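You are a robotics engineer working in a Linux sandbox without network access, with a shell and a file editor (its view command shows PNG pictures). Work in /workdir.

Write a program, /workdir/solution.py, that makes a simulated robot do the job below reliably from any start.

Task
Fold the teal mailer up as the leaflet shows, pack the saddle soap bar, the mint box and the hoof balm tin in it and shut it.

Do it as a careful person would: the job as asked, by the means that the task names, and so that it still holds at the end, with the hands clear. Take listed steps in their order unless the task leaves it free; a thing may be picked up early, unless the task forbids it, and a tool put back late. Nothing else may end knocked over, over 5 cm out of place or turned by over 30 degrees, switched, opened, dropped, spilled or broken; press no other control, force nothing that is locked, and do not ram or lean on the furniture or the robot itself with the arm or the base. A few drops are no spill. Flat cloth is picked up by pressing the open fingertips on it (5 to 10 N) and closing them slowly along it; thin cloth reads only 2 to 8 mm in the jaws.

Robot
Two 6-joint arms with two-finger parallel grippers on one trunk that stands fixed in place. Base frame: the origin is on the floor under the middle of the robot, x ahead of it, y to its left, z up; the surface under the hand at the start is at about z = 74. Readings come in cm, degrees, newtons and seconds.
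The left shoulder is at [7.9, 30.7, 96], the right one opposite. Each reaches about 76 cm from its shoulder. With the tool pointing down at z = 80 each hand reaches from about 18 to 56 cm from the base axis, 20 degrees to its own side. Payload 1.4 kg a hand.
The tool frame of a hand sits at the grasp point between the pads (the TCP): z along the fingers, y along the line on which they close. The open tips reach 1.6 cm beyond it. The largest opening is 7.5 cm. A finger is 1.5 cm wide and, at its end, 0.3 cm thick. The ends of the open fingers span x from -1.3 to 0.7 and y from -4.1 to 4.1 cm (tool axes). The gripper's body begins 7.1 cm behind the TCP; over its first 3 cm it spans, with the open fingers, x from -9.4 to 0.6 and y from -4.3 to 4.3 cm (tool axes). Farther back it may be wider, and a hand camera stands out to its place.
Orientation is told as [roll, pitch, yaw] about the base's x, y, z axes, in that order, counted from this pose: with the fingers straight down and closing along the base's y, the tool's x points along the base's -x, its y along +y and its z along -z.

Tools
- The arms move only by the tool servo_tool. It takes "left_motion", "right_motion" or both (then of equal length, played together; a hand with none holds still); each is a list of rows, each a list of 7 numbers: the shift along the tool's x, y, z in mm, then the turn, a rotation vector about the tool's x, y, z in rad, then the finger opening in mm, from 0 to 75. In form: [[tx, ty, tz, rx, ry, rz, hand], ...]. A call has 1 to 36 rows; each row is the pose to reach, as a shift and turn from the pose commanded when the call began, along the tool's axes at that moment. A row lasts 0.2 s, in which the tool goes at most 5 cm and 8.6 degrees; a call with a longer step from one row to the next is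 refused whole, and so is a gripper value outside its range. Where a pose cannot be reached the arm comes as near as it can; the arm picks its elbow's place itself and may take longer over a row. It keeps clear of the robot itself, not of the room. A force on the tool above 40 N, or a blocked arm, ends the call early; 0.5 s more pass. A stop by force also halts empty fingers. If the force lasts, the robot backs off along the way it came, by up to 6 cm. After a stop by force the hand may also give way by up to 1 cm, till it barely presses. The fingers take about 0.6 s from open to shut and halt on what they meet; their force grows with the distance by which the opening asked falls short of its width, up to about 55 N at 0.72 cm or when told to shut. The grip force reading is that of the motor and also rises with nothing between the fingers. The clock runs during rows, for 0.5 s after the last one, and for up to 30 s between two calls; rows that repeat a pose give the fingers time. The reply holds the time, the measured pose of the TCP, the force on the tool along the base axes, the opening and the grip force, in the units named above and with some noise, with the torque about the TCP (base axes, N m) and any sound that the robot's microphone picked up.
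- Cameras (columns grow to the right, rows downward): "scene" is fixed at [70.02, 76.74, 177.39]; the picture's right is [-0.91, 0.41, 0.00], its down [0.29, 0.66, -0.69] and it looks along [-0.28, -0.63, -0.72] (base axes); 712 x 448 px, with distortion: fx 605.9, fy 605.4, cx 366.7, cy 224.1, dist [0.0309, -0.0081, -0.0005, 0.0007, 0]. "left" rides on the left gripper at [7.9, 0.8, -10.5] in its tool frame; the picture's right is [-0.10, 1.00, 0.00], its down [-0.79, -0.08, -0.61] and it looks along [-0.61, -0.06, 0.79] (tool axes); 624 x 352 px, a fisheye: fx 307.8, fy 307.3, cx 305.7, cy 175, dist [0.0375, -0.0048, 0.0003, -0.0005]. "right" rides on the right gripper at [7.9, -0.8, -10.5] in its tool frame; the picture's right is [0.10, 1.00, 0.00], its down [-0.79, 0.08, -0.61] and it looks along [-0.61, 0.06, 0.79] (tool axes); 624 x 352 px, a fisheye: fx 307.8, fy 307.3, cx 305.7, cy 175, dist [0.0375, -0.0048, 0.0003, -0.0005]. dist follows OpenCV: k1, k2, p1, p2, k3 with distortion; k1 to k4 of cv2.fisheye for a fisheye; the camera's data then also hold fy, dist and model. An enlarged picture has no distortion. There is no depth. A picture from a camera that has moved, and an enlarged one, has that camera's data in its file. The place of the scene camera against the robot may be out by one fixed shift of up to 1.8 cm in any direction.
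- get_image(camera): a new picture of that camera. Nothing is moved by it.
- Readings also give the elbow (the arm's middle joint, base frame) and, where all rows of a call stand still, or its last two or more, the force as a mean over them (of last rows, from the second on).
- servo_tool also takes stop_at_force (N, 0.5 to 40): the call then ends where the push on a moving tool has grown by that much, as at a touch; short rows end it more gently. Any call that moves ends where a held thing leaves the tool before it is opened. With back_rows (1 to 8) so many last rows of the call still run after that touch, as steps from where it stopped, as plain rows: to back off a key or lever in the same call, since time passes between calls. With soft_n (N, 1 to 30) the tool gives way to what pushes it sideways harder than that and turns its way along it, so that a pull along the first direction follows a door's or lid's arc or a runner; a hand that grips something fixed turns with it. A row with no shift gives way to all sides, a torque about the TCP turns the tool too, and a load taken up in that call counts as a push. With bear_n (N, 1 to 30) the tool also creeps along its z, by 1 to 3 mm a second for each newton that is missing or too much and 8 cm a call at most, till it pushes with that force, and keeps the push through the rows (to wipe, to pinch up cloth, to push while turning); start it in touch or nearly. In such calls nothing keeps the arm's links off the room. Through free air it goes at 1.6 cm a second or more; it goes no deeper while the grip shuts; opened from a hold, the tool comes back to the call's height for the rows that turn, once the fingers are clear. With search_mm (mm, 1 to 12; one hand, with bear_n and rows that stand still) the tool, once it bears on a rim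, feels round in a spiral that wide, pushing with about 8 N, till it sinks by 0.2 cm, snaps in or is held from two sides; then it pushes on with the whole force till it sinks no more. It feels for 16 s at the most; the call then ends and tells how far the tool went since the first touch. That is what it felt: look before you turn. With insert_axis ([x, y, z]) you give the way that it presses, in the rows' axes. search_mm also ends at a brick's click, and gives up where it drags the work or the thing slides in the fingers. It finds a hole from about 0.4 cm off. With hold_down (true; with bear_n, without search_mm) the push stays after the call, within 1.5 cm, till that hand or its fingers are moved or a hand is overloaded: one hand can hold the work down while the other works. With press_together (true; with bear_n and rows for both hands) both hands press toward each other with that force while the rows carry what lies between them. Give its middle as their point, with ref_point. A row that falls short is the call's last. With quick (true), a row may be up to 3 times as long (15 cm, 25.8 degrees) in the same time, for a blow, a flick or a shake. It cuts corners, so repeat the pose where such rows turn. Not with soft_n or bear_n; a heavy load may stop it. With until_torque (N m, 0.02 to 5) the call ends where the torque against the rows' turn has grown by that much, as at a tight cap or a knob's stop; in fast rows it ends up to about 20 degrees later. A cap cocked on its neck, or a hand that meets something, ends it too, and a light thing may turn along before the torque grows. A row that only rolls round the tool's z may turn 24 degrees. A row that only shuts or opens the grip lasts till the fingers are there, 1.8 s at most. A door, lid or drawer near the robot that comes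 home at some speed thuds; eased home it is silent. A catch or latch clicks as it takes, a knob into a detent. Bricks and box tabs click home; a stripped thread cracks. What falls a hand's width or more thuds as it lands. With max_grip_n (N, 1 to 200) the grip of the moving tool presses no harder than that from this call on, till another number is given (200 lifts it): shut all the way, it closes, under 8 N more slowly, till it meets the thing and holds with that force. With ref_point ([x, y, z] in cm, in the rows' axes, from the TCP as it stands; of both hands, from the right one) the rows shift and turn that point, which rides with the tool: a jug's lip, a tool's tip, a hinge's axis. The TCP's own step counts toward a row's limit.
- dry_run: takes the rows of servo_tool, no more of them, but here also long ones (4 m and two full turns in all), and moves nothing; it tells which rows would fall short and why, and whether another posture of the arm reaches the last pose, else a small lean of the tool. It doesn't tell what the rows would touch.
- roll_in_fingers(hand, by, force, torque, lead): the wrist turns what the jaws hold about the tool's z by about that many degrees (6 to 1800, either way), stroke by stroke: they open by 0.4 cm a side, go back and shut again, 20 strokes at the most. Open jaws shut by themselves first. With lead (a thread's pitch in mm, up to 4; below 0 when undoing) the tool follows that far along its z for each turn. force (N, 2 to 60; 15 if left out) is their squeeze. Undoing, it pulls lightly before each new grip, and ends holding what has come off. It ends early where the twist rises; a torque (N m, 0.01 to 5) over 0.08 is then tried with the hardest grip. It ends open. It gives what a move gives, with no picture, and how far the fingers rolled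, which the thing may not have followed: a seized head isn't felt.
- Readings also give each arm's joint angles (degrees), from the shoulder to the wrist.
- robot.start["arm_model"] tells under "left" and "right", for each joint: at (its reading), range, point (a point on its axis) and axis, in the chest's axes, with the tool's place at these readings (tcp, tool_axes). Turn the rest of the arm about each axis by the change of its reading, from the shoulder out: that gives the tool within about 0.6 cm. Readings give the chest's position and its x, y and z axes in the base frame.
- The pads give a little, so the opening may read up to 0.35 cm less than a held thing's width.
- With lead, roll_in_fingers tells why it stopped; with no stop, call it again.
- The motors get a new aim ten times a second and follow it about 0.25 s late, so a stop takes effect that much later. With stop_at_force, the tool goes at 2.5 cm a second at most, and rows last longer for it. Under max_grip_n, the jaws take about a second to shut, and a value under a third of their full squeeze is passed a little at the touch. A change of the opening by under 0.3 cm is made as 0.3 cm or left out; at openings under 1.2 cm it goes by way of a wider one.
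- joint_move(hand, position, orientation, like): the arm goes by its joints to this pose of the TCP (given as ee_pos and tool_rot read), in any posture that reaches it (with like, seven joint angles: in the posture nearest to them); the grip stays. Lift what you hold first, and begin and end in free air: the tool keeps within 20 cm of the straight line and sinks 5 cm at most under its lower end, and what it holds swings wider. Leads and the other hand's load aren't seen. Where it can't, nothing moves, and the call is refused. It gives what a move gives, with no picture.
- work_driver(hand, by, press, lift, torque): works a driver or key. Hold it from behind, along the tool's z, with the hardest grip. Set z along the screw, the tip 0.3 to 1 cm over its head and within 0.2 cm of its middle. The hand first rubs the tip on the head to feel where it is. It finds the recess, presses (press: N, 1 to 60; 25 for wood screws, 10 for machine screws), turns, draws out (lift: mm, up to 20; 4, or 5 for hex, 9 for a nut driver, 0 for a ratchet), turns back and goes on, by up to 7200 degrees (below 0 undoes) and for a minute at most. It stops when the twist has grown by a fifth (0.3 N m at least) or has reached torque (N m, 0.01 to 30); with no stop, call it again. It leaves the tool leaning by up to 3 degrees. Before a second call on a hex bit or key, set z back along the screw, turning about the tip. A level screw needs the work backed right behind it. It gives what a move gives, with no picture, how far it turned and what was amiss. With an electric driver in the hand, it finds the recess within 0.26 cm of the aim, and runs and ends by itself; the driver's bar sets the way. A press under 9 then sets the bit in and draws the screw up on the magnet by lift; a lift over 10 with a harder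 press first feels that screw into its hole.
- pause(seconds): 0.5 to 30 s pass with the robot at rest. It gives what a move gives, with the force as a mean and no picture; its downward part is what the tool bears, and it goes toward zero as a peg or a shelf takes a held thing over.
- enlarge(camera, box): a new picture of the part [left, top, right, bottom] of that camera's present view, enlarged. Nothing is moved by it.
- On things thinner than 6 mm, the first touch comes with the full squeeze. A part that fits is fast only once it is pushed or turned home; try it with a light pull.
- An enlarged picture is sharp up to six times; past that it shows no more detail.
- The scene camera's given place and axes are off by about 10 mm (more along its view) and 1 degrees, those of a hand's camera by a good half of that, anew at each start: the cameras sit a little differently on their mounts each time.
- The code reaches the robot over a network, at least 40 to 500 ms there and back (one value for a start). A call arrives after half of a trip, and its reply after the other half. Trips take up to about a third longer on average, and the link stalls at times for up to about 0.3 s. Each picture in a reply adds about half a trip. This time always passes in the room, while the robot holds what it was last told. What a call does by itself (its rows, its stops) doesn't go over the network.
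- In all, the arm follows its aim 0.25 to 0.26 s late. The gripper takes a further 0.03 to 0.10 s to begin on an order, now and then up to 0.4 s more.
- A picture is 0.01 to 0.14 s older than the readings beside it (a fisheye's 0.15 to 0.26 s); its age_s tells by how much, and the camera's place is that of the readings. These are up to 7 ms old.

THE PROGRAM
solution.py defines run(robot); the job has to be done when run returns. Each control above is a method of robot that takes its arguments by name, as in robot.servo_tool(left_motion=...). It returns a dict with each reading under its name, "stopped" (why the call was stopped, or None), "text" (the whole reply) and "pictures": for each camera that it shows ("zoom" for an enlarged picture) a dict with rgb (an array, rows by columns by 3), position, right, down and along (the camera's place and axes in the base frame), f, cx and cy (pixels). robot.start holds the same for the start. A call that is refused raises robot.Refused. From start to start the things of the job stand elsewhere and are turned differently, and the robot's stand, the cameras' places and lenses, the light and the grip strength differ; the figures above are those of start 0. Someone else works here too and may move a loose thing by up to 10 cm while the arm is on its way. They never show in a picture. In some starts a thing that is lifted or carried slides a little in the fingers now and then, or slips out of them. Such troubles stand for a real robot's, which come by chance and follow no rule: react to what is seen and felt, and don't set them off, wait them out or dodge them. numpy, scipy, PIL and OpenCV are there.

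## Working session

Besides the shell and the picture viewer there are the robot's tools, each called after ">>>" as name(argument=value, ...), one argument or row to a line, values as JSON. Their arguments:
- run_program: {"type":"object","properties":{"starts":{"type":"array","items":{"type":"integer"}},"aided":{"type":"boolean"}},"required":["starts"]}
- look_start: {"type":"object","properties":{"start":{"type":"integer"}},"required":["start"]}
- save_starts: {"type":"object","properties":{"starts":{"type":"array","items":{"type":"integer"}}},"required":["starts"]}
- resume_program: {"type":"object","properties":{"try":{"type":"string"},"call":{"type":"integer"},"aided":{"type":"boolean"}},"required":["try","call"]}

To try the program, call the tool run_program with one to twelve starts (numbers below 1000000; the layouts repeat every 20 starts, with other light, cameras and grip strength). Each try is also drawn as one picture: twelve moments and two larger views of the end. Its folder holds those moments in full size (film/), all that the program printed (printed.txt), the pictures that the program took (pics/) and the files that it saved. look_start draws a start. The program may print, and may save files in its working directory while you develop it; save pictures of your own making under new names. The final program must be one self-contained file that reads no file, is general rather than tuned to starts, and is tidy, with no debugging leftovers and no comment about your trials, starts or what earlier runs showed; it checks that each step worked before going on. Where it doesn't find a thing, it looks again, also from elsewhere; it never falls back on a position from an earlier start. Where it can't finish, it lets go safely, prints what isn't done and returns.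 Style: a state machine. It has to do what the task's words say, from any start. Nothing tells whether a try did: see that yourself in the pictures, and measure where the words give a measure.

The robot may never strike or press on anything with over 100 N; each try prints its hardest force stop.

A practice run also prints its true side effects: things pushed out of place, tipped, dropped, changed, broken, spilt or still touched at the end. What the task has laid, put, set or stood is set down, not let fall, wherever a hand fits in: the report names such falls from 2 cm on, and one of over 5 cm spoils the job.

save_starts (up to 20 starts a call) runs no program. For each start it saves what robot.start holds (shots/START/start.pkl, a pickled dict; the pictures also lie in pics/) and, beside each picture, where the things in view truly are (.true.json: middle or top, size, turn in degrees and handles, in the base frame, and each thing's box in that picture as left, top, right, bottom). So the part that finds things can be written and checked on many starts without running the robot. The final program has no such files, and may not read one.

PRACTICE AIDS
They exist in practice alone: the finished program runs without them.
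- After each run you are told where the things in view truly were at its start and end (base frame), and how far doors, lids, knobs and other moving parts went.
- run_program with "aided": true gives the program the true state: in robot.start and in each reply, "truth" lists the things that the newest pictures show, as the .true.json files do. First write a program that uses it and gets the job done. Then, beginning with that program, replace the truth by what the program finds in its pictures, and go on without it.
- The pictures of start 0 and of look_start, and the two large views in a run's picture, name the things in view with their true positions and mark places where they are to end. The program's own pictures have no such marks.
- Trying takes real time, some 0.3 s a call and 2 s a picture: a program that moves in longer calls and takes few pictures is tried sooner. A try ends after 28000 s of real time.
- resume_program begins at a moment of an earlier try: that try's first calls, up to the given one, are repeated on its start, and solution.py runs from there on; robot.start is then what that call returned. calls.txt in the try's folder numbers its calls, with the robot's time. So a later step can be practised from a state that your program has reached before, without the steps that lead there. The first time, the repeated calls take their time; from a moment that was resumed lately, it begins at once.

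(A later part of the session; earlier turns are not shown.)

```bash
cd /workdir; wc -l src/*.py; cat dev/o.py
```

```text
   178 src/a_base.py
   504 src/b_model.py
   161 src/c_rig.py
   526 src/d_moves.py
   204 src/e_items.py
   560 src/f_job.py
  2133 total
TRACE=('lock',); SNAP='z'; ZOOM=((6,0,4),10); COUNT=4; QUIET=('both','clasp','shut','tilt')
WATCH=('right outer','right top','right inner','right front ear','right back ear','back','front')
```

```bash
cd /workdir; cat src/a_base.py src/c_rig.py
```

```text
"""Folds the teal mailer, packs the soap, the mint box and the tin in it and shuts it.

Lengths are in cm, angles in degrees, forces in N. The mailer's frame has its origin on the table
under the middle of the base, X to the right, Y toward the lid and Z up.
"""
import re
from collections import Counter, namedtuple

import cv2
import numpy as np
from scipy.optimize import least_squares
from scipy.spatial import KDTree
from scipy.spatial.transform import Rotation

TABLE = 74.0
HANDS = ('left', 'right')
SIDE = {'left': -1, 'right': 1}
OTHER = {'left': 'right', 'right': 'left'}
EX, EY, EZ = np.eye(3)


class Setback(Exception):
    """A step did not work out; it may be tried again after a new look."""


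# ---------------------------------------------------------------- geometry

def vec(*values):
    return np.array(values, float)


def unit(v):
    return np.asarray(v, float) / (np.linalg.norm(v, axis=-1, keepdims=True) + 1e-12)


def sind(angle):
    return np.sin(np.radians(angle))


def cosd(angle):
    return np.cos(np.radians(angle))


def wrap(angle, period=360):
    return (angle + period / 2) % period - period / 2


def rotvec(v):
    return Rotation.from_rotvec(v, degrees=True).as_matrix()


def logrot(R):
    return Rotation.from_matrix(R).as_rotvec(degrees=True)


def rot(axis, angle):
    return rotvec(np.multiply.outer(angle, axis))


DOWN = np.diag([-1.0, 1.0, -1.0])


def tool(yaw=0.0, lean=(0.0, 0.0)):
    """Attitude in the mailer's frame. At yaw 0 the camera is at the front and the fingers close
    along X; lean tells by how many degrees the tips then point toward X and Y."""
    return rotvec([lean[1], -lean[0], 0]) @ rot(EZ, yaw + 90) @ DOWN


# ---------------------------------------------------------------- arms

JOINT_LOW = vec(-148, -88, 2, -88, 2, -118)
JOINT_HIGH = vec(173, 118, 175, 88, 178, 118)
STIFFNESS = np.radians(vec(80, 80, 80, 10, 10, 10))     # N m per degree
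DEAD_BAND = vec(0.38, 1.15, 0.87, 0.85, 0.9, 0.9)       # by so much friction holds a joint back
DROOP = vec(0, 0.1, 0.14, 0.1, 0, 0)
BACKLASH = vec(0.2, 0.12, 0.06, 0.1, 0.1, 0.08)
UPPER_ARM, FOREARM, WRIST_LINK, HAND_LINK = 26.4, vec(24.5, 0, 6), 7.4, vec(4.4, 0, 16.63)
LINK_MASSES = vec(1.3, 1.0, 0.45, 0.4, 0.6)
FLANGE = np.array([[0, 0, 1.0], [0, 1, 0], [-1, 0, 0]])
TIP = vec(0, 0, 1.6)
HULL = np.array([(x, y, z, 0.3) for x in (-9.4, 0.6) for y in (-4.3, 4.3) for z in (-7.1, -10.1)]
                + [(7.9, 0, -10.5, 2.9), (-4.4, 0, -13, 3.1), (-4.4, 0, -16.6, 3.5)])      # balls: x, y, z, radius

Chain = namedtuple('Chain', 'tcp R origins axes')


def arm_base(side):
    return vec(6, -30 * side, 96)


def forward(side, q):
    """The tool's pose and each joint's origin and axis for angles q (..., 6)."""
    q1, q2, q3, q4, q5, q6 = np.moveaxis(np.asarray(q, float), -1, 0)
    R1 = rot(EZ, side * q1)
    R3 = R1 @ rot(EY, q2 + q3 - 90)
    R4 = R3 @ rot(EY, q4)
    R5 = R4 @ rot(EZ, -side * (q5 - 90))
    R = R5 @ rot(EX, side * q6) @ FLANGE
    shoulder = arm_base(side) + 2 * R1[..., 0]
    elbow = shoulder + UPPER_ARM * (R1 @ rot(EY, q2))[..., 2]
    knuckle = elbow + R3 @ FOREARM
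    wrist = knuckle + WRIST_LINK * R4[..., 0]
    origins = [shoulder - 2 * R1[..., 0], shoulder, elbow, knuckle, wrist, wrist]
    axes = [side * R1[..., 2], R1[..., 1], R1[..., 1], R1[..., 1], -side * R4[..., 2], side * R5[..., 0]]
    return Chain(wrist + R @ HAND_LINK, R, np.stack(origins, -2), np.stack(axes, -2))


def inverse(side, tcp, R):
    """Joint angles for a pose of the tool, and their least distance from a limit (below 0: out of reach)."""
    wrist = tcp - R @ HAND_LINK - arm_base(side)
    swing = np.degrees(np.arctan2(wrist[1], wrist[0]))
    pitch, yaw, roll = Rotation.from_matrix(rot(EZ, -swing) @ R @ FLANGE.T).as_euler('YZX', degrees=True)
    out = np.hypot(*wrist[:2]) - 2 - WRIST_LINK * cosd(pitch)
    up = wrist[2] + WRIST_LINK * sind(pitch)
    span, fore = np.hypot(out, up), np.linalg.norm(FOREARM)

    def corner(a, b, c):
        return np.degrees(np.arccos(np.clip((a * a + b * b - c * c) / (2 * a * b), -1, 1)))

    q2 = 90 - np.degrees(np.arctan2(up, out)) - corner(UPPER_ARM, span, fore)
    q3 = 180 - corner(UPPER_ARM, fore, span) + np.degrees(np.arctan2(FOREARM[2], FOREARM[0]))
    q = vec(side * swing, q2, q3, pitch - q2 - q3 + 90, 90 - side * yaw, side * roll)
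    return q, min((q - JOINT_LOW).min(), (JOINT_HIGH - q).min(), 4 * (UPPER_ARM + fore - span - 0.5))


def trunk_clearance(side, q, gap):
    """How far the hand, its camera and its wrist keep from the platform and the arms' columns."""
    chain = forward(side, q)
    hull = np.vstack([HULL, [(0, y * (gap / 2 + 0.3), 1.6, 0.3) for y in (-1, 1)]])
    balls = np.vstack([chain.tcp + hull[:, :3] @ chain.R.T, chain.origins[4] - 5.8 * side * chain.axes[4]])
    platform = np.linalg.norm(np.maximum(np.abs(balls - vec(0, 0, 80)) - vec(17.3, 43, 5), 0), axis=1)
    beside = np.hypot(balls[:, 0] - 6, np.abs(balls[:, 1]) - 30) - 6.5
    column = np.hypot(np.maximum(beside, 0), np.maximum(balls[:, 2] - 98, 0))
    return (np.minimum(platform, column) - np.r_[hull[:, 3], 3.7]).min()


def joint_torques(chain, point, force):
    """N m at each joint for a force at a point."""
    return (chain.axes * np.cross(point - chain.origins, force)).sum(-1) / 100


def weight_torques(chain):
    _, shoulder, elbow, knuckle, wrist, _ = chain.origins
    centres = [(shoulder + elbow) / 2, (elbow + knuckle) / 2, knuckle, wrist, wrist + 8 * chain.R[:, 2]]
    return sum(joint_torques(chain, centre, -9.81 * mass * EZ) * (np.arange(6) <= last)
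               for centre, mass, last in zip(centres, LINK_MASSES, (1, 2, 2, 3, 5)))


class Arm:
    """What lies between an arm's readings and its true pose: joint offsets, sag and the camera's seat."""

    PRIOR = np.r_[np.zeros(6), 0, 0.1, 0.3, 0.3, 0.3, 0, np.zeros(6)]
    SPREAD = np.r_[1, 1, 1.5, 3, 3, 3, 1e-3, 0.15, 0.3, 0.5, 0.5, 1e-3, 0.4, 0.4, 0.4, 0.7, 0.7, 0.7]

    def __init__(self, hand, start):
        self.side = SIDE[hand]
        self.errors = self.PRIOR.copy()
        chain, picture = forward(self.side, read_joints(start, hand)), start['pictures'][hand]
        self.seat = chain.R.T @ (picture['position'] - chain.tcp), chain.R.T @ picture_axes(picture)

    def deviation(self, q, lead):
        sag = self.errors[6:12] * weight_torques(forward(self.side, q))
        return self.errors[:6] + sag - BACKLASH * lead / DEAD_BAND

    def camera(self, q_true):
        chain = forward(self.side, q_true)
        position, axes = self.seat[0] + self.errors[12:15], self.seat[1] @ rotvec(self.errors[15:])
        return chain.tcp + chain.R @ position, chain.R @ axes


def read_joints(reply, hand):
    return np.array(reply[hand + '_joint angles'], float)[[0, 1, 3, 4, 5, 6]]


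def picture_axes(picture):
    return Rotation.from_matrix(np.stack([picture[k] for k in ('right', 'down', 'along')], 1)).as_matrix()




# ---------------------------------------------------------------- motion

Pose = namedtuple('Pose', 'tip R gap push at', defaults=(0.0, np.zeros(3), TIP))
Pose.__doc__ = """Place of the point between the fingertips, attitude, opening, and the push on the work
with the point of the tool where it acts."""

ROW_SHIFT, ROW_TURN, ROWS_IN_CALL = 4.8, 8.2, 36


def between(a, b, part):
    R = rotvec(part * logrot(b.R @ a.R.T)) @ a.R
    return Pose(a.tip + part * (b.tip - a.tip), R, *(x + part * (y - x) for x, y in zip(a[2:], b[2:])))


def turn_between(a, b):
    return np.linalg.norm(logrot(a @ b.T))


def read_pose(reply, hand, gap):
    R = Rotation.from_euler('xyz', reply[hand + '_tool_rot'], degrees=True).as_matrix() @ DOWN
    return Pose(vec(*reply[hand + '_ee_pos']), R, gap)


class Hand(Arm):
    """Turns wanted poses and pushes into aims for the soft, sticky joints."""

    def __init__(self, hand, start):
        super().__init__(hand, start)
        self.name = hand
        self.take_over(start, min(start[hand + '_finger_gap'], 7.5))

    def take_over(self, reply, gap):
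        """Goes on from where the arm is read to be, as at the start and after a stop."""
        self.aim, self.lead = read_pose(reply, self.name, gap), np.zeros(6)
        self.recalibrated(reply)

    def recalibrated(self, reply):
        self.pose = self.measured(reply)._replace(gap=self.aim.gap)
        self.q = self.joints(self.pose)[0]

    def measured(self, reply):
        q = read_joints(reply, self.name)
        chain = forward(self.side, q + self.deviation(q, self.lead))
        return Pose(chain.tcp + chain.R @ TIP, chain.R, reply[self.name + '_finger_gap'])

    def joints(self, pose):
        return inverse(self.side, pose.tip - pose.R @ TIP, pose.R)

    def ease(self, *poses):
        """How easily all these poses are taken up; below 0, one is out of reach or too near the trunk."""
        solutions = [(*self.joints(pose), pose.gap) for pose in poses]
        return min(min(margin - 4, 5 * (trunk_clearance(self.side, q, gap) - 0.7)) for q, margin, gap in solutions)

    def sweep(self, pose, start=None):
        """A path to the pose that turns each joint evenly, and so stays within its range."""
        start = start or self.pose
        chains = forward(self.side, np.linspace(self.joints(start)[0], self.joints(pose)[0], 9)[1:-1])
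        gaps = np.linspace(start.gap, pose.gap, 9)[1:-1]
        return [Pose(tcp + R @ TIP, R, gap) for tcp, R, gap in zip(chains.tcp, chains.R, gaps)] + [pose]

    def aim_at(self, pose):
        """The pose of the TCP to ask for, so that the tool takes up this pose and pushes as it tells."""
        q = self.joints(pose)[0]
        self.lead = np.clip(self.lead + 6 * (q - self.q), -DEAD_BAND, DEAD_BAND)
        self.q, self.pose = q, pose
        chain = forward(self.side, q)
        give = joint_torques(chain, chain.tcp + chain.R @ pose.at, pose.push) / STIFFNESS
        q = np.clip(q - self.deviation(q, self.lead) + self.lead - DROOP + give, JOINT_LOW, JOINT_HIGH)
        tcp, R = forward(self.side, q)[:2]
        return Pose(tcp + max(0.3 - trunk_clearance(self.side, q, pose.gap), 0) * EX, R, pose.gap)

    def row(self, aim):
        shift, turn = self.aim.R.T @ (aim.tip - self.aim.tip), logrot(self.aim.R.T @ aim.R)
        return [*map(float, np.r_[10 * shift, np.radians(turn), np.clip(10 * aim.gap, 0, 75)])]


class Rig:
    """Both arms and their cameras."""

    def __init__(self, robot):
        self.robot, self.reply = robot, robot.start
        self.hands = {hand: Hand(hand, robot.start) for hand in HANDS}
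        self.clicks, self.laden, self.adrift = 0, None, False

    def move(self, paths, speed=2.5, turn=5.0, rest=0, **options):
        """Takes each hand through its poses, in straight lines and in step with the other hand.
        speed and turn are per row of 0.2 s; rest rows at the end let the arm catch up."""
        legs = max(map(len, paths.values()))
        paths = {hand: [self.hands[hand].pose, *path] + path[-1:] * (legs - len(path)) for hand, path in paths.items()}
        steps = {hand: [] for hand in paths}
        for leg in range(legs):
            ends = {hand: path[leg:leg + 2] for hand, path in paths.items()}
            count = int(np.ceil(max(max(np.linalg.norm(b.tip - a.tip) / speed, turn_between(a.R, b.R) / turn,
                                        np.linalg.norm(b.push - a.push) / 2.5, abs(b.gap - a.gap) / speed / 2, 0.5)
                                    for a, b in ends.values())))
            for hand, (a, b) in ends.items():
                steps[hand] += [between(a, b, (i + 1) / count) for i in range(count)]
        self.play({hand: poses + poses[-1:] * rest for hand, poses in steps.items()}, **options)

    def play(self, steps, **options):
        if any(self.hands[hand].joints(pose)[1] < -1 for hand, poses in steps.items() for pose in poses):
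            raise Setback('a pose is out of reach')
        aims = [{hand: self.hands[hand].aim_at(pose) for hand, pose in zip(steps, poses)}
                for poses in zip(*steps.values())]
        while aims:
            aims = self.send(aims, options)

    def send(self, aims, options):
        """Sends as many of the aims as fit into one call and gives those that are still to go."""
        before = {hand: arm.aim for hand, arm in self.hands.items()}
        rows, last = [], before
        for aim in aims:
            count = 1 + int(max(max(np.linalg.norm(pose.tip - last[hand].tip) / ROW_SHIFT,
                                    turn_between(pose.R, last[hand].R) / ROW_TURN) for hand, pose in aim.items()))
            rows += [{hand: between(last[hand], pose, (i + 1) / count) for hand, pose in aim.items()}
                     for i in range(count)]
            last = aim
        sent = rows[:ROWS_IN_CALL]
        self.note(self.robot.servo_tool(**options, **{hand + '_motion': [self.hands[hand].row(row[hand]) for row in sent]
                                                      for hand in sent[0]}))
        for hand, aim in sent[-1].items():
            self.hands[hand].aim = aim
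        trouble = self.reply['stopped'] or ('short by' in self.reply['text'] and 'an arm fell short')
        if not trouble:
            return rows[ROWS_IN_CALL:]
        self.adrift = not self.reply['stopped']
        row = re.search(r'row (\d+)', trouble)
        if row and 'left the tool' in trouble and not self.laden:
            for hand, arm in self.hands.items():
                arm.aim = read_pose(self.reply, hand, arm.aim.gap)
            return [{**before, **aim} for aim in rows[min(int(row[1]), len(sent)) - 1:]]
        for arm in self.hands.values():
            arm.take_over(self.reply, arm.aim.gap)
        raise Setback(trouble)

    def note(self, reply):
        self.reply = reply
        self.clicks += 'click' in reply['text'].lower()

    def regain(self):
        """After a row fell short the commanded pose is unknown; a move by joints sets it anew."""
        for hand, arm in self.hands.items():
            orientation = Rotation.from_matrix(arm.aim.R @ DOWN).as_euler('xyz', degrees=True)
            self.note(self.robot.joint_move(hand=hand, position=arm.aim.tip.tolist(), orientation=orientation.tolist(),
                                            like=self.reply[hand + '_joint angles']))
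        self.adrift = False

    def wait(self, seconds=0.5):
        self.note(self.robot.pause(seconds=seconds))

    def at(self, hand):
        return self.hands[hand].measured(self.reply)

    def view(self, hand, picture=None):
        picture = picture or self.robot.get_image(camera=hand)['pictures'][hand]
        arm = self.hands[hand]
        R = picture_axes(picture) @ arm.seat[1].T
        q = inverse(arm.side, picture['position'] - R @ arm.seat[0], R)[0]
        return View(hand, picture, q, arm.lead, arm.camera(q + arm.deviation(q, arm.lead)))
```

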